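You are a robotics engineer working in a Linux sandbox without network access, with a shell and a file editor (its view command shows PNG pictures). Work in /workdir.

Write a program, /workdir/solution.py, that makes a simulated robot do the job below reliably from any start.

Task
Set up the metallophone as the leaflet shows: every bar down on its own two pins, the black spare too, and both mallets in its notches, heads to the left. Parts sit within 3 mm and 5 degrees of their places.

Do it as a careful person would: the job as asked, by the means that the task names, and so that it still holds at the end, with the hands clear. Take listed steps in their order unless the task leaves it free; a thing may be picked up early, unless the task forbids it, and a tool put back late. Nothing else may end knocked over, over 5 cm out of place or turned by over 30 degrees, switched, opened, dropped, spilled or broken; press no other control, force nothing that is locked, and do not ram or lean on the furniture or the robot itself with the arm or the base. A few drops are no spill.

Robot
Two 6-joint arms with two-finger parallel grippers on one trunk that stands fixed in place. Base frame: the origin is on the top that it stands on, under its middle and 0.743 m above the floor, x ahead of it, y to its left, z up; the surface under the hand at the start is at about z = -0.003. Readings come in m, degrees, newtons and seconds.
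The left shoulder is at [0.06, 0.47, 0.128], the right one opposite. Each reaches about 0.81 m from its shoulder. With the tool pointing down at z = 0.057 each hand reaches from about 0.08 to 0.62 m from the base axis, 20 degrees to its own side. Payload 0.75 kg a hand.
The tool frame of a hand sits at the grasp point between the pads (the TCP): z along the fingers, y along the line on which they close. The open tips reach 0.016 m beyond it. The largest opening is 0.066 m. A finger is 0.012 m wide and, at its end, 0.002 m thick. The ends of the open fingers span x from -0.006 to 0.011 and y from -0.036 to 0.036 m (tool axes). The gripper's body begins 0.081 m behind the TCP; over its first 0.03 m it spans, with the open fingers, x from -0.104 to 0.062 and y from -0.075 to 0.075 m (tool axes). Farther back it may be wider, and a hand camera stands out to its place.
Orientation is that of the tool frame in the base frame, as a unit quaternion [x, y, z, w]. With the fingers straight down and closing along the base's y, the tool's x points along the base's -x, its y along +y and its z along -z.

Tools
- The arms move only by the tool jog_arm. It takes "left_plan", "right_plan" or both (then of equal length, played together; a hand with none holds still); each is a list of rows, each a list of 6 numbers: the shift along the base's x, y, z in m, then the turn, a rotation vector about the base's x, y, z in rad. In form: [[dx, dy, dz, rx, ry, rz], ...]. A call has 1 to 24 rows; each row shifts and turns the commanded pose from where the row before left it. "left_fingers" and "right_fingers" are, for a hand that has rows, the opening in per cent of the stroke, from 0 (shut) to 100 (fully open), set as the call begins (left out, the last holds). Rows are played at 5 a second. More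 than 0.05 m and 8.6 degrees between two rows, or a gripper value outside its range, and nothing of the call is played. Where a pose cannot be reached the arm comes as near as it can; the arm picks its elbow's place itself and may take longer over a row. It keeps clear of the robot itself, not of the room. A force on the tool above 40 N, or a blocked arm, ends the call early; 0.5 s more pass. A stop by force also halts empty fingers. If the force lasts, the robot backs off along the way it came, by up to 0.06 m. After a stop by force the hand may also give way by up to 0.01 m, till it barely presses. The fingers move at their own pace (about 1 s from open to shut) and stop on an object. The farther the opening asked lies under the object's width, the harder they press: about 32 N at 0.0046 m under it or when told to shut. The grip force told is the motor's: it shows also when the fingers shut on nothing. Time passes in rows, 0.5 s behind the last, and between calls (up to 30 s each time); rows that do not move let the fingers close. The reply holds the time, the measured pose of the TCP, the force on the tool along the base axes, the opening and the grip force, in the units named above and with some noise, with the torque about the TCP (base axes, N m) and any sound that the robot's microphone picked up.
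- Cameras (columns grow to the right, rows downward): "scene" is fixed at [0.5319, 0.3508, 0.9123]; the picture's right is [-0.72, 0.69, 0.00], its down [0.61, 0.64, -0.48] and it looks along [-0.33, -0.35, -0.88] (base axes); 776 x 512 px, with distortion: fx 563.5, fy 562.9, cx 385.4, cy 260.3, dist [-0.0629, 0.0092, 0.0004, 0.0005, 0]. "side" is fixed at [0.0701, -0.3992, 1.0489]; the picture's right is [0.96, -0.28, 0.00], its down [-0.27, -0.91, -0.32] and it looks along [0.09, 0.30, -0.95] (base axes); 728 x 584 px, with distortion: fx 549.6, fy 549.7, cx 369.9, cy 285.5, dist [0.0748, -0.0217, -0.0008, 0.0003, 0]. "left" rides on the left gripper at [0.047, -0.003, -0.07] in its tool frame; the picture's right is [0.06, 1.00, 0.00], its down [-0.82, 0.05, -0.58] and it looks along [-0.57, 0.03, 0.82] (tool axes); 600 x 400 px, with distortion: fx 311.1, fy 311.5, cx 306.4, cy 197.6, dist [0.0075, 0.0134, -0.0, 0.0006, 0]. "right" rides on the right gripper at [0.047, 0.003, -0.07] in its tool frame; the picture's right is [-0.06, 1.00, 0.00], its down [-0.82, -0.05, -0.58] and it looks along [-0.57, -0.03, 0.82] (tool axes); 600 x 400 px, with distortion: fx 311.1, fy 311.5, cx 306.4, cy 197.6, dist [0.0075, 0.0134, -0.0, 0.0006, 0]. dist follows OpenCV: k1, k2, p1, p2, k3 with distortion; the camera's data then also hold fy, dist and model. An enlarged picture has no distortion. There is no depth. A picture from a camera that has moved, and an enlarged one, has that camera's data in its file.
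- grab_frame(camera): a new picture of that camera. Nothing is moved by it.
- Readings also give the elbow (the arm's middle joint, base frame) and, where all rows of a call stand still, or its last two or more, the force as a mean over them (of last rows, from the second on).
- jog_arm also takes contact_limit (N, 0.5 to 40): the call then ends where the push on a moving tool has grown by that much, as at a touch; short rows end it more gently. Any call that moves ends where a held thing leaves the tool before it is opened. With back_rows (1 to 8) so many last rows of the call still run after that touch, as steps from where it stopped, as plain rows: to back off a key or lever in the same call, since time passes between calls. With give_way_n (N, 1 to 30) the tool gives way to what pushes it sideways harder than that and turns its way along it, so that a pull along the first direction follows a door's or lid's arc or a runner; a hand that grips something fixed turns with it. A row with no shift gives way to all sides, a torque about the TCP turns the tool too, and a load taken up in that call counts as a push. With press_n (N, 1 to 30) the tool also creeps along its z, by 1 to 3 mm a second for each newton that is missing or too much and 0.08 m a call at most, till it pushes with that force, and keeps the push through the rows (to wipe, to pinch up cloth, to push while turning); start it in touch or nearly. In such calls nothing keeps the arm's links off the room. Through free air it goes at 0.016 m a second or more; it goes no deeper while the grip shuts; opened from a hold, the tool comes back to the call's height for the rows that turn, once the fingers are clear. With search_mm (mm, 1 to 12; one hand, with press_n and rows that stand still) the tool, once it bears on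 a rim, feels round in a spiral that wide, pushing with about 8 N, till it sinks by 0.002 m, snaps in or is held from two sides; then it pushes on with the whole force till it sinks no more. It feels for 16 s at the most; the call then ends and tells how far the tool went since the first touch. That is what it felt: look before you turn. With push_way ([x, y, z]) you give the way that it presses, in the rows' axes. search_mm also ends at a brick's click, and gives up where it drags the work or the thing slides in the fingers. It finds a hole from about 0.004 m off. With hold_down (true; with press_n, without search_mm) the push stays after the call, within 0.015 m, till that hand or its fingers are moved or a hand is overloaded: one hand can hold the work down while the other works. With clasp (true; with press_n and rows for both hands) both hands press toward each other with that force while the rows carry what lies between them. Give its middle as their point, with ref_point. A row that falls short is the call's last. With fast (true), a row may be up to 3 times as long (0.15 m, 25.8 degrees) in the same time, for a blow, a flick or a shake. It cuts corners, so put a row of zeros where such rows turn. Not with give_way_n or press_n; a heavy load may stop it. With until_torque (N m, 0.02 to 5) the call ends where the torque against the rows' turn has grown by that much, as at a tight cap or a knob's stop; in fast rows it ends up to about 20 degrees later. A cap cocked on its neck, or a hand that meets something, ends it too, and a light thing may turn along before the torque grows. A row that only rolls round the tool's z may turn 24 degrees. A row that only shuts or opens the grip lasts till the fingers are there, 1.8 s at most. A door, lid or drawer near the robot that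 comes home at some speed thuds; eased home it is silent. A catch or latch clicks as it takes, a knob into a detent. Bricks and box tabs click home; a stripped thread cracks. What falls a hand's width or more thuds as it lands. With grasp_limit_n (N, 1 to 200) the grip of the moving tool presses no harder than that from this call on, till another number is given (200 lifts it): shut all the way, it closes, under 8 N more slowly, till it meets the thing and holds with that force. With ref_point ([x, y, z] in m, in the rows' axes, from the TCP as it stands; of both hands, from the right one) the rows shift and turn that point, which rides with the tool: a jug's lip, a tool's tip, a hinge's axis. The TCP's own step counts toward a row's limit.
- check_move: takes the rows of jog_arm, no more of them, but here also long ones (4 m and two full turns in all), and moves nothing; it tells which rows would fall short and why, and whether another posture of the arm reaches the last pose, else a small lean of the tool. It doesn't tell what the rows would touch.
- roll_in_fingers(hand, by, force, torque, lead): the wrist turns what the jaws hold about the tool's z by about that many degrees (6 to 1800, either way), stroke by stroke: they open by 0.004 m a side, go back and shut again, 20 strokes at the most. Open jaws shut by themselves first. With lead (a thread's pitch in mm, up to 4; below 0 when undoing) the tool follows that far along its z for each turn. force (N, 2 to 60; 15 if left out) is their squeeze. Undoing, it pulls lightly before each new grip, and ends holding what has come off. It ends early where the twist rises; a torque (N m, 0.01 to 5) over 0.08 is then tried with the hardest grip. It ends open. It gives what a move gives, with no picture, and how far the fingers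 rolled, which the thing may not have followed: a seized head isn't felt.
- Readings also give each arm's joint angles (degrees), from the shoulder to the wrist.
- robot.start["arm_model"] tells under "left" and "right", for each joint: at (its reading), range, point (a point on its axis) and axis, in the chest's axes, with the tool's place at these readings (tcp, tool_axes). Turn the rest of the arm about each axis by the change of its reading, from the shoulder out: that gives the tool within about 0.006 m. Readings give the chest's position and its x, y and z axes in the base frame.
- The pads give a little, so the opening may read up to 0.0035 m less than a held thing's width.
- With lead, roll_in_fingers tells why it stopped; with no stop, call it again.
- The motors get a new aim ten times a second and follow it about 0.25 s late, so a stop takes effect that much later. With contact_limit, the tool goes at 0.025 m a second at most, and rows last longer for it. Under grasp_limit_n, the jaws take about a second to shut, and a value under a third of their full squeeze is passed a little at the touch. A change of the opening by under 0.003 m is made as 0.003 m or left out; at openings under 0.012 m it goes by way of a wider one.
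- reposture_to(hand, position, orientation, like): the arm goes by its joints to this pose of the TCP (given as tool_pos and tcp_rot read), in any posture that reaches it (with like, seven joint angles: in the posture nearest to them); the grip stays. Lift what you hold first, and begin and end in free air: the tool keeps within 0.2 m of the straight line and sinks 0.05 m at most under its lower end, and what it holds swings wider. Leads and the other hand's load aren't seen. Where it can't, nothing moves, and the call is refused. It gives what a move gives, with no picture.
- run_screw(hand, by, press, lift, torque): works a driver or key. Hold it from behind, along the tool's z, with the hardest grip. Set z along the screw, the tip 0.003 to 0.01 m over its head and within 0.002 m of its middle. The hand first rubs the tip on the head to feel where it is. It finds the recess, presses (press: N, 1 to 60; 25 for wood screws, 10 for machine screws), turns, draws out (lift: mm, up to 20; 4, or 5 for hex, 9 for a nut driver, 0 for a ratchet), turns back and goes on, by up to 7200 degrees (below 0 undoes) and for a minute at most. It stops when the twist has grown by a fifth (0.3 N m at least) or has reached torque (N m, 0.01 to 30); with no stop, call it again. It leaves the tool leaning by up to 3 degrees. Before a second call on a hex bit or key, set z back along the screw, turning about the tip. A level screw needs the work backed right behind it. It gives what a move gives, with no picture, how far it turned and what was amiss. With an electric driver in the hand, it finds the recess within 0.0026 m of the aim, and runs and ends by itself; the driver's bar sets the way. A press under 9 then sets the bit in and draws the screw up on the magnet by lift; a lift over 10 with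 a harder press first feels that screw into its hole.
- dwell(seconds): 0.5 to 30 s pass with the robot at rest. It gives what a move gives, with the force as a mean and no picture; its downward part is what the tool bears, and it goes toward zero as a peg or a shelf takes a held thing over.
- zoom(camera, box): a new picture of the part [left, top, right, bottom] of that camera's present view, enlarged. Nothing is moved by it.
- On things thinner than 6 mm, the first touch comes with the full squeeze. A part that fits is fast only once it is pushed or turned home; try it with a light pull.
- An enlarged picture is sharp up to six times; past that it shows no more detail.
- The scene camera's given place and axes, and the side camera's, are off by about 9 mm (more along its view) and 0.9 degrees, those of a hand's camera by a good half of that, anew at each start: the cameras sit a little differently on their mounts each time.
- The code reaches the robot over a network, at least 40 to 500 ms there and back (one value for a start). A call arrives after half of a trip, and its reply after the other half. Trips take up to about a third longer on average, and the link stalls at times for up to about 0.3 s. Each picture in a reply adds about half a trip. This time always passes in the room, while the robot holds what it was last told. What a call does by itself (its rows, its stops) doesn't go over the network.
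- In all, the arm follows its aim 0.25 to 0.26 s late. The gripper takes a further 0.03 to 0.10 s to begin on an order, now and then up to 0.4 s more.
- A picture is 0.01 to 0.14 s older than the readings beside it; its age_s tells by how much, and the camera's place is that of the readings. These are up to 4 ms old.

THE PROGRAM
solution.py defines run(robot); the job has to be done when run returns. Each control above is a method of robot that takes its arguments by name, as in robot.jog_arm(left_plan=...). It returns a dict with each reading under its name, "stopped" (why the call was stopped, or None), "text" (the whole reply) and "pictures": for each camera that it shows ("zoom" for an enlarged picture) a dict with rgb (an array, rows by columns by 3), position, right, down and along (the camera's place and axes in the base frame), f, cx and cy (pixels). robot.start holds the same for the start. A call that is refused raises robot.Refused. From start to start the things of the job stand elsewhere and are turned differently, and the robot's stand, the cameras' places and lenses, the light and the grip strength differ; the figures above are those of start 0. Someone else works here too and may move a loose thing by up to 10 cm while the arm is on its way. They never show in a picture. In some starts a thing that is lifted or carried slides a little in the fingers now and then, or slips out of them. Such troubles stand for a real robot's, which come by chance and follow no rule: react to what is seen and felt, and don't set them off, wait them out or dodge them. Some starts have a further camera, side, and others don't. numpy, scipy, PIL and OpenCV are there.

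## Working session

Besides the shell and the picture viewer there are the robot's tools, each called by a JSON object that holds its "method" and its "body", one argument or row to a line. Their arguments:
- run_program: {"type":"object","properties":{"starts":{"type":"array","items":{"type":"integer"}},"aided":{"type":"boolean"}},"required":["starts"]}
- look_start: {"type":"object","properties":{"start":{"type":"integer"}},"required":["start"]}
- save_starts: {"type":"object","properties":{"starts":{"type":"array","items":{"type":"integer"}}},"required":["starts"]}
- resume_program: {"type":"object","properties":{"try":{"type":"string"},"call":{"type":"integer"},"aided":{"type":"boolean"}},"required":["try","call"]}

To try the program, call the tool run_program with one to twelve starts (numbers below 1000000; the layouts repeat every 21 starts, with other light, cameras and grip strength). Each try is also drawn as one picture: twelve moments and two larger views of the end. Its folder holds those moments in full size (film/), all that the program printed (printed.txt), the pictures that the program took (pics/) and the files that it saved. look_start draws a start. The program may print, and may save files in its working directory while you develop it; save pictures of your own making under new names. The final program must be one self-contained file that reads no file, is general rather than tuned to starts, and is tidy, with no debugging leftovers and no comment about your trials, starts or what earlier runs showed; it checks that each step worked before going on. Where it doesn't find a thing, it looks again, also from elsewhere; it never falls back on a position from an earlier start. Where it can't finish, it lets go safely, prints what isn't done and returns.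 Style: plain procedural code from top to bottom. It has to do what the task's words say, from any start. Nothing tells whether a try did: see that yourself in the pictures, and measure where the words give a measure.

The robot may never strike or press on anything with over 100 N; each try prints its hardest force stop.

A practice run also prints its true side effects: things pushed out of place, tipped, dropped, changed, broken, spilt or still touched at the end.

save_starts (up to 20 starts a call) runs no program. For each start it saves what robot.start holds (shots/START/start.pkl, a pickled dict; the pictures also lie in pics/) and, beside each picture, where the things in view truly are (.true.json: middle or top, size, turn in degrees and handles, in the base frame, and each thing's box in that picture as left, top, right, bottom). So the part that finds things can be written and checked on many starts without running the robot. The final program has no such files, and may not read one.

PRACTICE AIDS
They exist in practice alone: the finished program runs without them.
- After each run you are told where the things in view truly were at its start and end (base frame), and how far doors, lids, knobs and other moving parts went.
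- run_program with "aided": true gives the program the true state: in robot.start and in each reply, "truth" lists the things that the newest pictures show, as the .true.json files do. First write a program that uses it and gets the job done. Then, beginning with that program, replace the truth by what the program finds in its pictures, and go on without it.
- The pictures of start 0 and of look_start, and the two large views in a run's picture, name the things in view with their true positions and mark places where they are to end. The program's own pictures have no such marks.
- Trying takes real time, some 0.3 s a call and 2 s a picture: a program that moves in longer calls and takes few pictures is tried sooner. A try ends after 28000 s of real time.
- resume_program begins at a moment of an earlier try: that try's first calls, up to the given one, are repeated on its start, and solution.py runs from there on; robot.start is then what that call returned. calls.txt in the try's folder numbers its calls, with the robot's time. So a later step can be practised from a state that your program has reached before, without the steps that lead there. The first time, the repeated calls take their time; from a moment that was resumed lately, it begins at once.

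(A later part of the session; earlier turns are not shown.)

```bash
cd /workdir && cat src/e_find.py src/f_sight.py
```

```text
# ---------------------------------------------------------------- finding the things in a picture

HUES = {'red': 3, 'orange': 24, 'yellow': 47, 'green': 120, 'teal': 183, 'blue': 224, 'purple': 268}
TABLE = np.array([[-0.15, -0.68], [0.78, 0.68]])


def top_view(view, area, height, step):
    """A level plane as seen from above: three channels of tone and one that is 1 where the picture shows it."""
    x, y = (np.arange(low, high, step) for low, high in np.transpose(area))
    points = moved(inv(view.T), np.stack(np.broadcast_arrays(x[None], y[:, None], height), -1)).astype(np.float32)
    pixels = project(view, points)
    seen = in_sight(view, pixels) & (points[..., 2] > 0.4 * norm(points))
    image = np.dstack([sample(cv2.GaussianBlur(view.tone, (0, 0), 0.6), pixels), seen.astype(np.float32)])
    return SimpleNamespace(image=image, corner=np.asarray(area[0]), step=step, height=height)


def strips(top, centres, yaws, across, along):
    """The top view on a grid (mm) about each of many places; the axes are place, along, across, channel."""
    side, way = np.c_[np.cos(yaws), np.sin(yaws)], np.c_[-np.sin(yaws), np.cos(yaws)]
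    offsets = way[:, None, None] * np.reshape(along, (-1, 1, 1)) + side[:, None, None] * np.reshape(across, (-1, 1))
    return sample(top.image, (centres[:, None, None] + offsets * MM - top.corner) / top.step)


def apart(places, scores, distance, count):
    """Indices of the best places that lie at least some distance from each other."""
    order, kept = np.argsort(-scores), []
    while len(order) and len(kept) < count:
        kept.append(order[0])
        order = order[norm(places[order] - places[order[0]]) > distance]
    return np.array(kept, int)


def bar_signs(top, centres, yaws, along):
    """Row by row along supposed bars: both sides show, an end shows, a hole or letter shows; and the tone there."""
    grid = strips(top, centres, yaws, (-17, -13, -7.2, 0, 7.2, 13, 17), along)
    far_left, near_left, left, middle, right, near_right, far_right = np.moveaxis(grid[..., :3], 2, 0)
    sides = np.minimum(np.maximum(norm(left - near_left), norm(left - far_left)),
                       np.maximum(norm(right - near_right), norm(right - far_right))) - norm(left - right)
    end = np.minimum(*(norm(np.roll(line, 2, 1) - np.roll(line, -2, 1)) for line in (left, right))) - 0.04
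    peak = (end.clip(0) / cv2.dilate(end.clip(0.01), np.ones((1, 7), np.uint8))) ** 2
    inside = (left + right) / 2
    spot = norm(middle - inside) - norm(left - right) / 2 - 0.03
    signs = np.stack([np.clip(sides / 0.15, 0, 1), np.clip(end / 0.15, 0, 1) * peak, np.clip(spot / 0.1, 0, 1)], -1)
    seen = grid[:, :, 1:-1, 3].min(2) > 0.99
    return np.where(seen[..., None], signs, np.float32([0.45, 0.05, 0.05])), inside, seen


def bar_pattern(length, along):
    """Weights of those signs for a bar of this length (mm)."""
    reach = np.abs(along)
    ends, holes, letter = np.abs(reach - length / 2), np.abs(reach - NODE * length), reach < 5
    bare = (reach < length / 2 - 6) & (reach > 10)
    parts = [(0, 0.4, reach < length / 2), (0, -0.1, (reach > length / 2 + 3) & (ends < 14)), (1, 0.3, ends < 1.6),
             (1, -0.8, bare), (2, 0.2, holes < 1.6), (2, 0.15, letter), (2, -0.4, bare & (holes > 6))]
    weights = np.zeros((len(along), 3), np.float32)
    for channel, weight, rows in parts:
        weights[:, channel] += weight * rows / rows.sum()
    return weights


def colour_misfit(tones, colour, white):
    """0 where a tone is that of a bar of this colour, rising to 1 where it can't be."""
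    rgb = (np.exp(tones @ np.linalg.inv(OPPONENT.T)) - 14).clip(1) / white
    hue, strength, bright = cv2.cvtColor(rgb[None].astype(np.float32), cv2.COLOR_RGB2HSV)[0].T
    if colour == 'black':
        return np.clip((strength - 0.3) / 0.25, 0, 1) + np.clip((bright - 0.6) / 0.3, 0, 1)
    off = np.abs((hue - HUES[colour] + 180) % 360 - 180) / (7 if HUES[colour] < 60 else 13)
    return np.clip(0.08 * off ** 2, 0, 1) + np.clip((0.3 - strength) / 0.15, 0, 1)


def white_of(view):
    """The colour of the light, taken from the pale parts of a picture."""
    pixels = view.rgb[::4, ::4].reshape(-1, 3).astype(float) + 1
    pale = pixels[pixels.min(1) >= np.percentile(pixels.min(1), 88)].mean(0)
    return pale.mean() * (pale / pale.mean()) ** 0.5


def letter_way(view, T, bar):
    """Above 0 if the bar's letter stands as T has it, below 0 if it stands on its head, 0 if it can't be read."""
    x, y = np.meshgrid(np.arange(-8, 8.1, 0.5), np.arange(9, -9.1, -0.5))
    pixels = project(view, moved(inv(view.T) @ T, np.stack([x, y, x * 0 + BAR_THICK / 2], -1) * MM))
    patch = sample(view.tone, pixels)
    ink = norm(patch - np.median(patch[[0, -1]], (0, 1)))
    if not in_sight(view, pixels[4:-4, 4:-4]).all() or ink.max() < 0.1:
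        return 0.0
    drawn = cv2.putText(np.zeros((120, 220), np.uint8), bar.letter, (15, 100), cv2.FONT_HERSHEY_SIMPLEX, 3.5, 255, 13)
    crops = []
    for image in (ink, drawn):
        left, high, wide, tall = cv2.boundingRect((image > 0.5 * image.max()).astype(np.uint8))
        crop = cv2.resize(image[high:high + tall, left:left + wide].astype(np.float32), (12, 12), interpolation=cv2.INTER_AREA)
        crops.append((crop - crop[::-1, ::-1]).ravel())
    return float(unit(crops[0]) @ unit(crops[1]))


def find_bars(view, area, bars, height):
    """Where each of these bars seems to lie within an area of the table: a list of (bar, pose, score)."""
    top = top_view(view, area, height, 1.25 * MM)
    smooth = cv2.GaussianBlur(top.image[..., :3], (0, 0), 0.8)
    dx, dy = (cv2.Sobel(smooth, cv2.CV_32F, *order) / 8 for order in ((1, 0), (0, 1)))
    twice = [cv2.GaussianBlur(part.sum(2), (0, 0), 3) for part in (2 * dx * dy, dx * dx - dy * dy)]
    edges = cv2.Canny(np.int16(dx * 1000), np.int16(dy * 1000), 15, 30, L2gradient=True)
    at = np.argwhere((edges > 0) & (top.image[..., 3] > 0))
    if len(at) < 30:
        return []
    row, column = at[np.random.default_rng(0).permutation(len(at))[:min(len(at) // 2, 15000)]].T
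    yaws = np.tile(np.arctan2(*twice)[row, column] / 2, 2)
    centres = np.tile(np.c_[column, row] * top.step + top.corner, (2, 1))
    centres += np.c_[np.cos(yaws), np.sin(yaws)] * np.repeat([1, -1], len(row))[:, None] * BAR_WIDTH / 2 * MM
    signs, inside, seen = bar_signs(top, centres, yaws, np.linspace(-33, 33, 10))
    white, tones = white_of(view), np.median(inside, 1)
    uneven = np.median(norm(inside - tones[:, None]), 1)
    best = []
    for colour in {bar.colour for bar in bars}:
        merit = signs[..., 0].mean(1) - 4 * uneven - colour_misfit(tones, colour, white) - 0.3 * (1 - seen.mean(1))
        best += [k for k in apart(centres, merit, 0.018, 14) if merit[k] > 0.1]
    if not best:
        return []
    best = np.unique(best)
    shift, swing = (part.ravel() for part in np.meshgrid(np.array([-1.5, 0, 1.5]) * MM, np.arange(-4, 4.1, 1.6) * DEG))
    yaws = (yaws[best, None] + swing).ravel()
    centres = np.repeat(centres[best], len(shift), 0) + np.c_[np.cos(yaws), np.sin(yaws)] * np.tile(shift, len(best))[:, None]
    along = np.arange(-170, 170.1, 1.25)
    signs, inside, seen = bar_signs(top, centres, yaws, along)
    found = []
    for bar in bars:
        middles = along[np.abs(along) < min(bar.length / MM / 2, 70)]
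        patterns = np.array([bar_pattern(bar.length / MM, along - middle).ravel() for middle in middles])
        scores = signs.reshape(len(signs), -1) @ patterns.T
        middle = middles[scores.argmax(1)]
        rows = np.rint((middle[:, None] + np.linspace(-0.43, 0.43, 14) * bar.length / MM - along[0]) / 1.25).astype(int)
        rows = (np.arange(len(rows))[:, None], rows)
        tones = np.ma.median(np.ma.masked_array(inside[rows], np.repeat(~seen[rows][..., None], 3, 2)), 1).filled(0)
        scores = scores.max(1) - 0.5 * colour_misfit(tones, bar.colour, white)
        places = centres + np.c_[-np.sin(yaws), np.cos(yaws)] * middle[:, None] * MM
        for k in apart(places, scores, 0.02, 2):
            found.append((bar, flat(*places[k], height - BAR_THICK / 2 * MM, yaws[k]), scores[k]))
    return best_claims(found, 0.015)


def best_claims(found, distance):
    """Of (thing, pose, score) entries, the best choice that has no thing twice and no two things in one place."""
    places, things, claims = [], [], {}
    for thing, T, score in sorted(found, key=lambda entry: -entry[2]):
        if score > 0.3:
            near = [k for k, (other, place) in enumerate(places) if gap_between(T, other, place) < distance]
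            places += [] if near else [(thing, T)]
            things += [] if thing.name in things else [thing.name]
            claims.setdefault((near[0] if near else len(places) - 1, things.index(thing.name)), (thing, T, score))
    worth = np.zeros((len(places), len(things)))
    for key, (_, _, score) in claims.items():
        worth[key] = score - 0.3
    return [claims[key] for key in zip(*linear_sum_assignment(-worth)) if key in claims]


def gap_between(T, other, place):
    """How far a pose is from the core of a thing that lies at some place."""
    x, y, _ = moved(inv(place), T[:3, 3])
    return np.hypot(x, max(abs(y) - 0.3 * other.length, 0) if other.is_bar else y)


def find_mallets(view, area, mallets, height):
    """Where mallets seem to lie, each a blue ball with a stick on it: a list of (mallet, pose, score)."""
    top, blueness = top_view(view, area, height, 1.25 * MM), np.float32([0, -0.25, -1])
    blue = np.clip(top.image[..., :3] @ blueness, -0.15, 0.3) * top.image[..., 3]
    blob = cv2.GaussianBlur(blue, (0, 0), 5) - cv2.GaussianBlur(blue, (0, 0), 10)
    peaks = np.argwhere((blob == cv2.dilate(blob, np.ones((11, 11), np.uint8))) & (blob > 0.05))
    found, yaws = [], np.arange(0, 360, 0.75) * DEG
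    circle = np.c_[np.cos(yaws), np.sin(yaws), 0 * yaws][::12]
    for row, column in peaks[np.argsort(-blob[tuple(peaks.T)])[:16]]:
        centre = np.array([column, row]) * top.step + top.corner
        head = moved(inv(view.T), [*centre, height])
        facing = circle @ turn(np.cross(UP, unit(head))).T
        rings = sample(view.tone, project(view, head + np.reshape([3, 7, 15, 19], (4, 1, 1)) * MM * facing))
        rings = np.clip(rings @ blueness / 0.15, 0, 1).mean(1)
        roundness = rings[:2].mean() - rings[2:].mean()
        if roundness < 0.6:
            continue
        grid = strips(top, np.tile(centre, (len(yaws), 1)), yaws, np.arange(-10, 10.1, 2), np.arange(22, 225, 7))
        line = grid[:, :, 3:8, :3]
        one, two = line - grid[:, :, 0:5, :3], line - grid[:, :, 6:11, :3]
        ridge = np.clip(np.sqrt(np.sum(one * two, -1).clip(0)) / 0.08, 0, 1)
        ridge *= (norm(line - np.median(line, 1, keepdims=True)) < 0.2) & (line[..., 2] > 0.15)
        ridge *= line[..., 0] > np.percentile(view.tone[::4, ::4, 0], 90) - 0.35
        merit = np.where(grid[:, :, 3:8, 3] > 0.99, ridge, 0.35).mean(1)
        k, shift = np.unravel_index(merit.argmax(), merit.shape)
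        T = flat(*centre, height, yaws[k]) @ pose(((shift - 2) * MM, 0, 0))
        found += [(mallet, T, merit[k, shift] * min(1, roundness + 0.1)) for mallet in mallets]
    return best_claims(found, 0.012)


def find_frame(view, area, shape):
    """The frame's pose and the fit that backs it, or None."""
    step, size, redness = 2.5 * MM, 180, np.float32([-0.15, 1, -0.4])
    top = top_view(view, np.add(area, [[-size / 2 * step], [size / 2 * step]]), FELT * MM, step)

    def detail(image):
        return np.clip(cv2.GaussianBlur(image, (0, 0), 1) - cv2.GaussianBlur(image, (0, 0), 4), -0.1, 0.1)

    drawn = np.full((size, size), tone(COLOURS['wood']) @ redness, np.float32)
    for s in sorted((s for s in shape if s.kind == 'box'), key=lambda s: s.c[2]):
        corners = (s.c + np.array([(1, 1, 1), (1, -1, 1), (-1, -1, 1), (-1, 1, 1)]) @ s.A.T)[:, :2] / step + size / 2
        cv2.fillConvexPoly(drawn, np.int32(corners * 16), float(tone(COLOURS[s.colour]) @ redness), shift=4)
    seen = cv2.erode(top.image[..., 3], np.ones((5, 5), np.uint8))
    image, drawn, places, scores = detail(top.image[..., :3] @ redness) * seen, detail(drawn), [], []
    for yaw in np.arange(0, 360, 2.5):
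        pattern = cv2.warpAffine(drawn, cv2.getRotationMatrix2D((size / 2, size / 2), -yaw, 1), (size, size))
        _, score, _, at = cv2.minMaxLoc(cv2.matchTemplate(image, pattern, cv2.TM_CCORR))
        places.append([*(np.add(at, size / 2) * step + top.corner), 0.1 * np.cos(yaw * DEG), 0.1 * np.sin(yaw * DEG)])
        scores.append(score)
    places, fits = np.array(places), []
    for x, y, cos, sin in places[apart(places, np.array(scores), 0.012, 4)]:
        T = flat(x, y, 0, np.arctan2(sin, cos))
        fits.append(fit_pose(view, inv(view.T) @ T, shape, doubt([9, 3, 5], [1.5, 1.5, 1.2], pose((0, 0.027, 0.04)))))
    fit = max(fits, key=lambda fit: fit.support * fit.count)
    return fit if fit.support > 0.5 and fit.count > 40 else None


# ---------------------------------------------------------------- keeping track of where the things are

SURE = 0.7
VANTAGES = [(-5, 0.22), (40, 0.22), (80, 0.22), (0, 0.42), (35, 0.42), (62, 0.42)]


def around(T, reach):
    return np.array([T[:2, 3] - reach, T[:2, 3] + reach])


def scenery(job, but=None):
    """The frame with the parts that sit on it, in the frame's axes."""
    seated = [part for part in job.parts if part.rest is not None and part is not but]
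    return job.frame_shape + [s for part in seated for s in placed(part.shape, part.rest, 0.1)]


def over_frame(job, T, margin):
    return np.all(np.abs(moved(inv(job.frame), T[:3, 3])[:2]) < np.add((0.19, 0.118), margin))


def take_turn(job, arm):
    for other in job.arms:
        if other is not arm:
            park(other)


def fixed_views(job):
    for camera in job.cameras:
        yield view_of(job.robot.grab_frame(camera=camera)['pictures'][camera])


def all_views(job, near=None):
    """Pictures of the table, one by one: from the fixed cameras, then from the hands, nearest to a pose first."""
    for arm in job.arms:
        if arm.held is None:
            park(arm)
    yield from fixed_views(job)
    posts = [(arm, upright(arm, azimuth * DEG, radius, 0.25)) for arm in job.arms for azimuth, radius in VANTAGES]
    if near is not None:
        posts.sort(key=lambda post: norm(moved(post[1], (-0.09, 0, 0.25)) - near[:3, 3]))
    for arm, T in posts:
        take_turn(job, arm)
        travel(arm, T, None if arm.held else STROKE)
        yield look(arm)


def locate_frame(job):
    for view in all_views(job, flat(MIDDLE, 0, 0)):
        fit = find_frame(view, TABLE, job.frame_shape)
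        if fit is not None:
            T = view.T @ fit.T
            job.frame, job.frame_in_doubt = flat(*T[:2, 3], 0, yaw_of(T)), False
            for arm in job.arms:
                arm.adrift = True
            return
    raise Setback('the frame is not to be seen')


def sight_frame(job, arm, view, scale):
    """Fits the frame in a hand's picture and corrects the arm's offsets by it; tells whether the frame was there."""
    load = [] if arm.held is None else placed(arm.held.shape, inv(arm.mount) @ arm.grip)
    for wide in (3.5, 6) if arm.adrift else (scale, 2.5 * scale):
        cov = doubt(3 * wide, 0.8 * wide, inv(job.frame) @ tool_pose(arm))
        fit = fit_pose(view, inv(view.T) @ job.frame, scenery(job), cov, load)
        if fit.support > 0.6 and fit.count > 20 and fit.off < 6:
            view.T, arm.adrift = job.frame @ inv(fit.T), False
            arm.offset = solve_joints(arm, view.T @ inv(arm.mount), arm.joints + arm.offset) - arm.joints
            return True
    return False


def calibrate(job, arm):
    """Finds how the camera sits on the hand, by the fingers, and how the arm's readings err, by the frame."""
    take_turn(job, arm)
    x, y, _ = (job.frame[:3, 3] - arm.points[1]) * [1, -np.sign(arm.points[1, 1]), 1]
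    fits, seen = [], 0
    for swing, short, height in ((0, 0.12, 0.2), (-6, 0.09, 0.16), (0, 0.06, 0.13)):
        radius = min(np.hypot(x, y) - short, 0.53)
        travel(arm, upright(arm, min(np.arctan2(y, x) + swing * DEG, 72 * DEG), radius, height), STROKE)
        view = look(arm)
        view.hidden[:] = 0
        cov = doubt(np.array([4, 3.5, 6]), 0.4, arm.told_mount)
        fits.append(fit_pose(view, inv(arm.told_mount), finger_outline(arm.width), cov))
        best = max(fit.support for fit in fits)
        errors = [twist_of(inv(fit.T @ arm.told_mount)) for fit in fits if fit.support > 0.8 * best]
        arm.mount = arm.told_mount @ twist(np.median(errors, 0))
        view.T = tool_pose(arm) @ arm.mount
        hide_fingers(view, arm.mount, arm.width)
        seen += sight_frame(job, arm, view, 1.2)
    if seen < 2:
        raise Setback('the %s hand does not see the frame where it should be' % arm.name)
    arm.calibrated = True


def spot(job, view, area, part, height):
    """Runs the finder for all parts of one kind; a list of (part, pose, score) for those that are still loose."""
    if part.is_bar:
        found = find_bars(view, area, [other for other in job.parts if other.is_bar], height + part.thick / 2)
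        found = [(bar, T @ flat(0, 0, 0, np.pi * (letter_way(view, T, bar) < 0)), score) for bar, T, score in found]
    else:
        found = [(part, T, score) for _, T, score in find_mallets(view, area, job.parts[-2:], height)]
        taken = [job.frame @ other.rest for other in job.parts[-2:] if other.rest is not None]
        found = [entry for entry in found if all(norm(entry[1][:2, 3] - T[:2, 3]) > 0.018 for T in taken)]
    return [entry for entry in found if entry[0].rest is None]


def note_places(job, view, part, heights):
    for height in heights:
        for thing, T, score in spot(job, view, TABLE, part, height):
            if score > thing.score and all(norm(T[:2, 3] - place) > 0.015 for place in thing.ruled_out):
                thing.T, thing.score = T, score


def search(job, part):
    """Looks for a part from one place after another till it is fairly sure where that lies."""
    near, part.score = part.T, 0.0
    for view in all_views(job, near):
        note_places(job, view, part, (0.018,) if near is None else (0.003, 0.018, 0.034, 0.052))
        if part.score >= SURE:
            return
    if part.score < 0.5 or part.T[0, 3] > job.frame[0, 3] + 0.25:
        part.score, part.ruled_out = 0.0, []
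        raise Setback('the %s is not to be seen' % part.name)
    part.score = SURE


def fit_part(job, view, part, T, shift, tilt):
    """Fits a part expected at T to a hand's picture; shift and tilt tell how far off that may be, in its own axes."""
    others = placed(scenery(job, part), inv(view.T) @ job.frame) if over_frame(job, T, 0.1) else []
    cov = doubt(np.array(shift), np.array(tilt) * [1, 1 if part.is_bar else 0.01, 1], pose(part.keys.mean(0) * 0.6))
    fit = fit_pose(view, inv(view.T) @ T, part.shape, cov, others, 'wood' if part.is_bar else 'shade')
    fit.T = view.T @ fit.T
    fit.found = fit.support > 0.55 and fit.count > 12 and fit.off < 6
    return fit


def level(T):
    """A part's pose rolled about its length till its cross axis is level."""
    across = unit(np.cross(T[:3, 1], UP))
    return pose(T[:3, 3], np.array([across, T[:3, 1], np.cross(across, T[:3, 1])]).T)


def sight_part(job, view, part):
    """Finds a loose part near where it is believed to be in a hand's picture, and its neighbours too."""
    fits = []
    for height in (part.T[2, 3], 0.003, 0.018, 0.034, 0.052):
        found = spot(job, view, around(part.T, 0.19), part, height)
        mine = sorted((norm(T[:2, 3] - part.T[:2, 3]), k) for k, (thing, T, _) in enumerate(found) if thing is part)
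        fits += [fit_part(job, view, part, found[k][1], (2, 3, 6), (8, 3, 1.5)) for _, k in mine[:1]]
        if any(fit.found for fit in fits):
            break
    else:
        fits.append(fit_part(job, view, part, part.T, (7, 8, 8), (10, 5, 6)))
    fit = max(fits, key=lambda fit: (fit.found, fit.support))
    if not fit.found:
        return False
    part.T, part.score = level(fit.T), 1.0
    for thing, T, score in found:
        if thing is not part and score > 0.5 and gap_between(T, part, part.T) < 0.07:
            fit = fit_part(job, view, thing, T, (2, 3, 6), (10, 3, 1.5))
            if fit.found:
                thing.T, thing.score = level(fit.T), max(thing.score, score)
    return True


def read_letter(view, part):
    if part.is_bar and letter_way(view, part.T, part) < -0.3:
        part.T = part.T @ flat(0, 0, 0, np.pi)


def sight_load(job, arm, view, scale):
    """Measures how the held part sits in the fingers."""
    tool = view.T @ inv(arm.mount)
    for wide in (scale, 4):
        fit = fit_part(job, view, arm.held, tool @ arm.grip, (0.7, 2.5 * wide, 1.2 * wide), (3 * wide, 2 * scale, 0.7))
        if fit.found:
            arm.grip = inv(tool) @ fit.T
            return
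    raise Setback('the %s is not seen in the fingers' % arm.held.name)


def misfit(part, T, goal):
    """How far a part's keys are from their places at a goal: the larger sideways miss, and their two heights."""
    miss = moved(T, part.keys) - moved(goal, part.keys)
    return norm(miss[:, :2]).max(), miss[:, 2]
```

```bash
cd /workdir && cat src/g_plan.py src/h_job.py src/z_debug.py
```

```text
# ---------------------------------------------------------------- choosing the arm, the grip and the way

DEPTH, SLIM = 2 * MM, 5 * MM


def grips_for(part):
    """Tool poses in a part's axes, with the way that the camera faces along it and where along it the tips are."""
    places = np.arange(-18, 19, 6) if part.is_bar else np.arange(60, 171, 22)
    rolls = (0, -8, 8, -16, 16) if part.is_bar else (0, -12, 12, -24, 24)
    grips = []
    for way, place, pitch, roll in product((1, -1), places * MM, (0, -10, 10, -20, 20, -30, 30), rolls):
        R = turn((0, roll * DEG, 0)) @ turn((pitch * DEG, 0, 0)) @ turn(UP * -way * np.pi / 2) @ DOWN
        deep = part.thick / 2 + DEPTH + part.is_bar * part.width / 2 * np.sin(abs(roll) * DEG)
        grips.append((pose((0, place, 0), R) @ pose(UP * deep - TIP), way, place, roll))
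    return [np.array(column) for column in zip(*grips)]


def room_for_fingers(tools, opening, width, shape):
    """For each tool pose, how near the fingers come to a shape as they go down and shut."""
    inside = [(x, y, 0) for x in (-5, 5) for y in np.linspace(width / 2, opening / 2, 3) / MM]
    outside = [(x * (5 + 0.27 * up) - 0.1 * up, opening / 2 / MM + 1.7 + 0.37 * up, -up) for x in (-1, 0, 1)
               for up in (0, 7, 15, 25, 40)]
    points = np.array([(x, side * y, z) for x, y, z in inside + outside for side in (-1, 1)]) * MM + TIP
    points = np.einsum('nij,pj->npi', tools[:, :3, :3], points) + tools[:, None, :3, 3]
    middle = points.reshape(-1, 3).mean(0)
    near = [s for s in shape if distance_to([s], middle) < norm(points - middle).max() + 0.01]
    return distance_to(near, points).min(1)


def room_for_hand(job, tools):
    """For each tool pose, how near the gripper's body comes to the frame, the racks and the robot's own post."""
    bulk = placed([block(0, 20, 185, 95, 0, FELT + PIN_HEIGHT, 'wood', 0)], job.frame)
    bulk += [block(0, 0, 900, 900, 0, 28, 'wood', 0), block(0, 0, 45, 45, 0, 100, 'black', 0), block(-20, 0, 35, 20, 0, 400, 'black', 0)]
    body = np.array(list(product((-104, -50, 0, 62), (-75, 0, 75), (-81,)))) * MM
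    return distance_to(bulk, np.einsum('nij,pj->npi', tools[:, :3, :3], body) + tools[:, None, :3, 3]).min(1)


def obstacles(job, part):
    """The solids that the fingers have to keep clear of, but for the flat tops that parts lie on."""
    loose = [other for other in job.parts if other is not part and other.rest is None and other.score >= 0.5]
    return placed(scenery(job, part)[1:], job.frame) + [s for other in loose for s in placed(other.shape, other.T)]


def stance_costs(job, part, T, grips, openings, use):
    """For a part at T: what each grip costs with each arm (inf if that can't do it), and the best opening for it."""
    tools = T @ grips
    high = tools + pose(UP * max(TRAVEL - T[2, 3], 0.04)) - np.eye(4)
    reach = np.array([np.maximum(stretch(arm, tools), stretch(arm, high) - 6 * MM) for arm in job.arms])
    lean = np.arccos(np.clip(-tools[:, 2, 2], -1, 1))
    costs = np.where((reach < REACH - 3 * MM) & use, ((reach - 0.555).clip(0) / 0.035) ** 2 + (lean / (22 * DEG)) ** 2, np.inf)
    open_to, live = np.full(len(grips), openings[0]), np.isfinite(costs).any(0)
    if live.any():
        shape = obstacles(job, part)
        rooms = np.array([np.minimum(room_for_fingers(tools[live], opening, part.width, shape), (opening - part.width) / 2)
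                          for opening in openings]).clip(None, 8 * MM)
        open_to[live] = np.array(openings)[rooms.argmax(0)]
        costs[:, live] += ((SLIM - rooms.max(0)).clip(0) / (3 * MM)) ** 2
        costs[:, live] += ((0.015 - room_for_hand(job, tools[live])).clip(0) / 0.007) ** 2
    return costs, open_to


def best_move(job, part, start, goals, seating):
    """The cheapest way to carry a part from a pose to one of some goals with one grip, or None."""
    grips, ways, places, rolls = part.grips
    if part.is_bar:
        hole = part.keys[1, 1] - ways * places + TIP[0]
        liking = ((hole - 0.02) / 0.016) ** 2 + places * start[2, 1] / (1.5 * MM) + (rolls / 8) ** 2
    else:
        liking = ((places - 0.07) / 0.07) ** 2 + 2 * (ways < 0)
    liking = liking + sum(2 * (np.abs(places - place) < 7 * MM) for place in part.missed)
    use = (rolls == 0) | (not (seating and part.is_bar))
    taking, openings = stance_costs(job, part, start, grips, part.width + np.array([20, 13, 8, 5]) * MM, use)
    use = np.isfinite(taking).any(0)
    costs = np.array([taking + liking + stance_costs(job, part, goal, grips, [part.width + SLIM], use)[0] for goal in goals])
    for k, arm in enumerate(job.arms):
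        facing = (start @ grips)[:, :3, 0] @ tool_pose(arm)[:3, 0]
        costs[:, k] += 0.6 if arm.parked else 0.25 * (1 - facing)
    for g, a, k in zip(*np.unravel_index(np.argsort(costs, None)[:150], costs.shape)):
        arm = job.arms[a]
        if np.isfinite(costs[g, a, k]) and all(joints_for(arm, T @ grips[k], 9 * DEG) is not None for T in (start, goals[g])):
            return SimpleNamespace(cost=costs[g, a, k], arm=arm, grip=grips[k], way=ways[k], place=places[k],
                                   opening=openings[k], goal=goals[g], seating=seating)
    return None


def seats_of(job, part):
    rolls = (0,) if part.is_bar else (0, -12, 12, -24, 24, -36, 36)
    return [job.frame @ part.seat @ pose(rotation=turn((0, roll * DEG, 0))) for roll in rolls]


def lay_bys(job, part):
    """Free places on the frame's board where a part can be laid down, the roomiest first."""
    x, y, yaw = (v.ravel() for v in np.meshgrid(np.arange(-150, 151, 10) * MM, np.arange(-100, -39, 6) * MM,
                                                np.arange(0, 180, 10) * DEG))
    half = norm(part.ends[1] - part.ends[0]) / 2
    local = [(a, b) for a in (-0.01, 0.01) for b in np.linspace(-half, half, 15)]
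    across, along = np.array(local + [(a, b) for a in (-0.024, 0.024) for b in (-0.02, 0, 0.02)]).T
    cos, sin = np.cos(yaw)[:, None], np.sin(yaw)[:, None]
    points = np.stack(np.broadcast_arrays(x[:, None] + cos * across - sin * along, y[:, None] + sin * across + cos * along, 0.025), -1)
    low = [s for s in scenery(job, part)[1:] if s.colour != 'pin']
    room = np.minimum(distance_to(low, points).min(1), (y + 0.118 - 0.02 * np.abs(np.cos(yaw))) / 2).clip(None, 0.02)
    best = [k for k in apart(np.c_[x, y, 0.06 * yaw], room - 0.02 * np.abs(x), 0.035, 9) if room[k] > 5 * MM]
    height = BOARD * MM + (part.thick / 2 if part.is_bar else HEAD * MM * 0.7)
    return [job.frame @ flat(x[k], y[k], height, yaw[k] + flip) @ pose(-part.ends.mean(0)) for k in best for flip in (0, np.pi)]


def plan_move(job, part):
    """Straight to the seat if one grip does that well, else by way of a place where it can be taken anew."""
    seats = seats_of(job, part)
    options = [best_move(job, part, part.T, seats, True)]
    if options[0] is None or options[0].cost > 9:
        for place in lay_bys(job, part):
            first = best_move(job, part, part.T, [place], False)
            second = first and best_move(job, part, place, seats, True)
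            if second:
                first.cost += second.cost + 3
                options.append(first)
    options = [move for move in options if move]
    if not options:
        raise Setback('the %s is out of reach' % part.name)
    return min(options, key=lambda move: move.cost)


# ---------------------------------------------------------------- taking and setting down

def hover_over(job, part, move):
    """Brings the open hand over a part so that its camera sees it, and takes a picture."""
    arm = move.arm
    take_turn(job, arm)
    ahead = 0.012 if part.is_bar else max(move.place - 0.012, 0) * (move.way < 0)
    for share in (1, 0.5, 0):
        T = lifted(arm, part.T @ pose((0, share * ahead * move.way, 0)) @ move.grip, max(TRAVEL, part.T[2, 3] + 0.045))
        if joints_for(arm, T) is not None:
            break
    travel(arm, T, STROKE)
    view = look(arm)
    if over_frame(job, part.T, 0.02):
        sight_frame(job, arm, view, 1)
    return view


def note_seat(job, part, T):
    """Counts a part as done if this pose has it down in its seat."""
    aside, heights = misfit(part, T, job.frame @ part.seat)
    seated = aside < (2.6 if part.is_bar else 2.0) * MM and np.abs(heights).max() < 3.5 * MM
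    part.T, part.rest = level(T), None
    if seated:
        rest = inv(job.frame) @ T
        part.rest = flat(*rest[:2, 3], part.seat[2, 3], yaw_of(rest))


def inspect(job, part, move):
    """Looks at a part from above and brings what is known of it up to date."""
    view = hover_over(job, part, move)
    if misfit(part, part.T, job.frame @ part.seat)[0] < 6 * MM:
        fit = fit_part(job, view, part, job.frame @ part.seat, (1, 1.5, 2.5), (2.5, 1.5, 1))
        if fit.found:
            return note_seat(job, part, fit.T)
    part.rest = None
    if not sight_part(job, view, part):
        part.ruled_out.append(part.T[:2, 3])
        part.score = 0.0
        raise Setback('the %s is not where it was seen' % part.name)
    read_letter(view, part)
    note_seat(job, part, part.T)


def take(job, part, move):
    arm = move.arm
    above = UP * (part.thick + DEPTH + 0.012)
    if norm(step_between(tool_pose(arm), part.T @ move.grip) * [1, 1, 0, 0.1, 0.1, 0.1]) > 0.035:
        travel(arm, lifted(arm, part.T @ move.grip, max(TRAVEL, part.T[2, 3] + 0.045)))
    for _ in range(5):
        go(arm, shifted(part.T @ move.grip, above), opening=move.opening)
        fit = fit_part(job, look(arm), part, part.T, (2, 2, 2.5), (2, 2, 1))
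        if not fit.found:
            raise Setback('the %s is not seen under the hand' % part.name)
        part.T = level(fit.T)
        miss = twist_of(inv(shifted(part.T @ move.grip, above)) @ tool_pose(arm))
        if abs(miss[1]) < max((move.opening - part.width) / 4, 1.2 * MM) and norm(miss[:3]) < 7 * MM:
            break
    for _ in range(3):
        go(arm, part.T @ move.grip, 0.005, settle=3)
        if moved(inv(part.T @ move.grip), tool_pose(arm)[:3, 3])[2] > -1.2 * MM:
            break
    jog(arm, np.zeros((3, 6)), 0.0)
    if not part.width - 4.5 * MM < arm.width < part.width + 2.5 * MM:
        part.missed.append(move.place)
        jog(arm, np.zeros((2, 6)), max(move.opening, arm.width + SLIM))
        raise Setback('the fingers did not get hold of the %s' % part.name)
    grip = inv(tool_pose(arm)) @ part.T
    along = unit(grip[:3, 1] * [1, 0, 1])
    at = moved(grip, (0, move.place, 0)) * [1, 0, 1]
    R = turn(np.cross(grip[:3, 1], along)) @ grip[:3, :3]
    arm.held, arm.grip = part, pose(at - along * move.place, R)
    go(arm, shifted(tool_pose(arm), UP * 0.022), 0.006, settle=0)
    rise(arm)


def bring(arm, T, **manner):
    """A short move that takes the held part to a pose."""
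    go(arm, T @ inv(arm.grip), **manner)


def check_hold(arm):
    if not arm.held.width - 4.5 * MM < arm.width < arm.held.width + 2.5 * MM:
        raise Setback('the %s has left the fingers' % arm.held.name)


def watch(job, arm, scale):
    """Where the held part is, seen together with the frame."""
    check_hold(arm)
    view = look(arm)
    sight_load(job, arm, view, scale)
    if not sight_frame(job, arm, view, scale):
        job.frame_in_doubt = scale >= 1
        raise Setback('the frame is not where it was')
    return tool_pose(arm) @ arm.grip


def carry_over(job, arm, goal):
    """Carries the held part to above a goal; a mallet is turned high over the table's middle, where its stick has room."""
    T = lifted(arm, goal @ inv(arm.grip))
    if not arm.held.is_bar and abs(wrap(yaw_of(T) - yaw_of(tool_pose(arm)))) > 35 * DEG:
        for stance in (tool_pose(arm), T):
            travel(arm, lifted(arm, pose((MIDDLE, stance[1, 3], 0), stance[:3, :3]), 0.15), settle=0)
    travel(arm, T)
    watch(job, arm, 1)


def let_go(arm, opening):
    part = arm.held
    part.T, arm.held = level(tool_pose(arm) @ arm.grip), None
    jog(arm, np.zeros((3, 6)), opening)
    go(arm, shifted(tool_pose(arm), UP * 0.02), 0.005, settle=0)
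    rise(arm)


def line_up(job, arm, goal):
    """Steers the held part till its keys are right above their seats."""
    part, gain = arm.held, 1.0
    for attempt in range(12):
        bring(arm, shifted(goal, UP * (part.entry + 5 * MM)), gain=gain)
        aside, heights = misfit(part, watch(job, arm, 0.4 if attempt else 0.7), goal)
        if aside < (0.9 + 0.08 * attempt) * MM and np.ptp(heights) < 3 * MM and heights.max() < part.entry + 10 * MM:
            return
        gain = 0.8
    raise Setback('the %s does not come to rest over its seat' % part.name)


def seat_load(job, arm, goal):
    part = arm.held
    for _ in range(4):
        line_up(job, arm, goal)
        for _ in range(2):
            bring(arm, shifted(goal, UP * (part.entry - 6.5 * MM)), pace=0.003)
            aside, heights = misfit(part, watch(job, arm, 0.6), goal)
            if aside < 2.5 * MM and heights.max() < part.entry - 3.5 * MM:
                go(arm, shifted(tool_pose(arm), -UP * (heights.mean() + 0.5 * MM)), 0.003, settle=2)
                check_hold(arm)
                return let_go(arm, part.width + SLIM)
            if aside > 1.8 * MM:
                break
        go(arm, shifted(tool_pose(arm), UP * (part.entry + 6 * MM - heights.min())), 0.005)
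        watch(job, arm, 1)
    raise Setback('the %s does not go into its seat' % part.name)


def lay_down(job, arm, goal):
    part = arm.held
    bring(arm, shifted(goal, UP * 0.03))
    watch(job, arm, 0.7)
    for _ in range(3):
        bring(arm, goal, pace=0.005, settle=3)
        if lowest_point(arm, tool_pose(arm)) < (BOARD + 1.5) * MM or not part.is_bar:
            break
    check_hold(arm)
    let_go(arm, part.width + 0.012)


def empty_hand(job, arm):
    """Lays down what a hand still holds, on a free part of the board, so that it can be taken anew."""
    part = arm.held
    rise(arm)
    for goal in lay_bys(job, part):
        if all(joints_for(arm, T, 6 * DEG) is not None for T in (goal @ inv(arm.grip), lifted(arm, goal @ inv(arm.grip)))):
            carry_over(job, arm, goal)
            return lay_down(job, arm, goal)
    raise Setback('there is no room to lay the %s down' % part.name)


def note_losses(job):
    for arm in job.arms:
        if arm.held is not None and arm.width < arm.held.width - 4.5 * MM:
            arm.held.T, arm.held.score, arm.held.ruled_out = level(tool_pose(arm) @ arm.grip), 0.0, []
            arm.held = None


# ---------------------------------------------------------------- the job

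def advance(job, part):
    """One go at a part: find it, look at it, take it to its seat or to a place on the way, and look at it there."""
    if job.frame_in_doubt:
        locate_frame(job)
    for arm in job.arms:
        if not arm.calibrated:
            calibrate(job, arm)
        if arm.held is not None:
            empty_hand(job, arm)
    if part.score < SURE:
        search(job, part)
    first = plan_move(job, part)
    inspect(job, part, first)
    if part.rest is not None:
        return
    move = plan_move(job, part)
    if move.arm is not first.arm:
        return
    take(job, part, move)
    carry_over(job, move.arm, move.goal)
    if move.seating:
        seat_load(job, move.arm, move.goal)
        inspect(job, part, move)
    else:
        lay_down(job, move.arm, move.goal)


def set_up(job, part):
    for _ in range(10):
        if part.rest is not None:
            return
        try:
            advance(job, part)
        except (Setback, job.robot.Refused) as trouble:
            print('Trying again:', trouble)
            note_losses(job)


def run(robot):
    cameras = [camera for camera in ('side', 'scene') if camera in robot.start['pictures']]
    job = SimpleNamespace(robot=robot, arms=[make_arm(robot, 'left'), make_arm(robot, 'right')], cameras=cameras,
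                          parts=leaflet_steps(), frame=None, frame_shape=frame_shape(), frame_in_doubt=True)
    for part in job.parts:
        part.grips = grips_for(part)
    for camera in cameras:
        note_places(job, view_of(robot.start['pictures'][camera]), job.parts[0], (0.014,))
    for part in job.parts:
        set_up(job, part)
    for arm in job.arms:
        park(arm)
    missing = [part.name for part in job.parts if part.rest is None]
    print('Not done: ' + ', '.join(missing) if missing else 'The metallophone is set up.')


# ---- development hooks
import pickle, sys, traceback, time as _time
np.set_printoptions(suppress=True, linewidth=200, precision=1)
DBG = SimpleNamespace(trace=None, fits=[], moves=[], pics=0, calls=0, t=0.0, job=None, depth=0, truth=[], t0=_time.time())
def tr(*a):
    print('%4d %6.1f' % (DBG.calls, DBG.t), ' ' * DBG.depth, *a, file=DBG.trace, flush=True)
class Spy:
    def __init__(self, robot): self.r = robot; self.start = robot.start; self.Refused = robot.Refused
    def __getattr__(self, name):
        def call(**kw):
            out = getattr(self.r, name)(**kw); DBG.calls += 1; DBG.t = out.get('time', DBG.t)
            for p in out.get('pictures', {}).values(): DBG.pics += 1; p['n'] = DBG.calls
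            if name == 'jog_arm':
                DBG.moves.append((DBG.calls, kw, {k: v for k, v in out.items() if k not in ('pictures', 'text', 'truth')}))
                if out['stopped'] or 'out of reach' in out['text']: tr('!!', out['stopped'], out['text'][:300].replace('\n', ' | '))
                extra = [k for k in out if 'sound' in k or 'heard' in k]
                if extra: tr('SOUND', [(k, out[k]) for k in extra])
            if 'truth' in out: DBG.truth.append((DBG.calls, out['truth']))
            return out
        return call
_view_of = view_of
def view_of(p):
    v = _view_of(p); v.n = p.get('n', 0); return v
_fit_pose = fit_pose
def fit_pose(view, T0, shape, cov, others=(), ground='table', search=True):
    f = _fit_pose(view, T0, shape, cov, others, ground, search)
    what = 'fingers' if shape[0].kind == 'line' else 'frame' if len(shape) > 9 else shape[0].colour
    slim = lambda S: [(s.kind, s.c.astype(np.float32), s.A.astype(np.float32), s.colour, s.trust, s.taper) for s in S]
    DBG.fits.append(dict(n=view.n, what=what, T0=T0, T=f.T.copy(), cov=cov, shape=slim(shape), others=slim(others), ground=ground, VT=view.T.copy(),
                         hidden=cv2.imencode('.png', view.hidden)[1], support=f.support, count=f.count, off=f.off, caller=sys._getframe(2).f_code.co_name))
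    d = twist_of(inv(T0) @ f.T)
    tr('fit#%d %s sup %.2f n %d off %.1f' % (len(DBG.fits) - 1, what, f.support, f.count, f.off), d[:3] / MM, d[3:] / DEG)
    return f
def _wrap(name, after=None, before=None):
    inner = globals()[name]
    def outer(*a, **k):
        if before is not False: tr(name, *([before(*a, **k)] if before else []))
        DBG.depth += before is not False
        try: out = inner(*a, **k)
        finally: DBG.depth -= before is not False
        if after: after(out, *a, **k)
        return out
    globals()[name] = outer
def _res(tag):
    def after(out, arm, T, *a, **k):
        d = step_between(T, tool_pose(arm)); tr(tag, arm.name[0], T[:3, 3] / MM, 'left', d[:3] / MM, d[3:] / DEG, 'w %.1f' % (arm.width / MM))
    return after
_wrap('go', _res('go'), False); _wrap('travel', _res('travel'), False)
_wrap('misfit', lambda o, *a: tr('misfit %.2f' % (o[0] / MM), o[1] / MM), False)
_wrap('plan_move', lambda m, job, part: tr('plan', m.arm.name, 'cost %.1f way %d place %.0f open %.0f lean %.0f' % (m.cost, m.way, m.place / MM, m.opening / MM, np.degrees(np.arccos(min(1, -m.grip[2, 2])))), 'seat' if m.seating else 'RELAY'), False)
_wrap('spot', lambda o, job, view, area, part, h: tr('spot h %.0f' % (h / MM), ' '.join('%s:%.2f' % (t.name[0] + '-' + t.name.split()[1], s) for t, T, s in o)), False)
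_wrap('calibrate', lambda o, job, arm: tr('mount', twist_of(arm.mount @ inv(arm.told_mount))[:3] / MM, 'offset', arm.offset / DEG))
_wrap('inspect', lambda o, job, part, m: tr('at', part.T[:3, 3] / MM, 'yaw %.1f tilt %.1f' % (yaw_of(part.T) / DEG, np.degrees(np.arcsin(part.T[2, 1]))), 'SEATED' if part.rest is not None else ''))
_wrap('sight_load', lambda o, job, arm, *a: tr('grip', moved(inv(arm.grip), TIP) / MM, 'w %.1f' % (arm.width / MM)), False)
for _n in ('take', 'carry_over', 'seat_load', 'lay_down', 'let_go', 'empty_hand', 'locate_frame', 'search'): _wrap(_n)
_wrap('advance', None, lambda job, part: setattr(DBG, 'job', job) or '======== ' + part.name)
_Setback_init = Setback.__init__
LIMIT = 6
def _count(self, *a):
    tr('SETBACK', *a); _Setback_init(self, *a); DBG.setbacks = getattr(DBG, 'setbacks', 0) + 1
    if DBG.setbacks > LIMIT: raise KeyboardInterrupt
Setback.__init__ = _count
ONLY = None
_set_up = set_up
def set_up(job, part):
    if ONLY is None or job.parts.index(part) in ONLY: _set_up(job, part)
_run = run
def run(robot):
    DBG.trace = open('trace.txt', 'w')
    try: _run(Spy(robot))
    except KeyboardInterrupt: print('cut short by the setback limit')
    except Exception: traceback.print_exc(file=sys.stdout); raise
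    finally:
        print('calls', DBG.calls, 'pics', DBG.pics, 'robot time %.0f real %.0f' % (DBG.t, _time.time() - DBG.t0))
        job = DBG.job
        state = job and dict(frame=job.frame, mounts=[a.mount for a in job.arms], offsets=[a.offset for a in job.arms], rest=[p.rest for p in job.parts])
        pickle.dump(dict(fits=DBG.fits, moves=DBG.moves, state=state, truth=DBG.truth), open('log.pkl', 'wb'))
```

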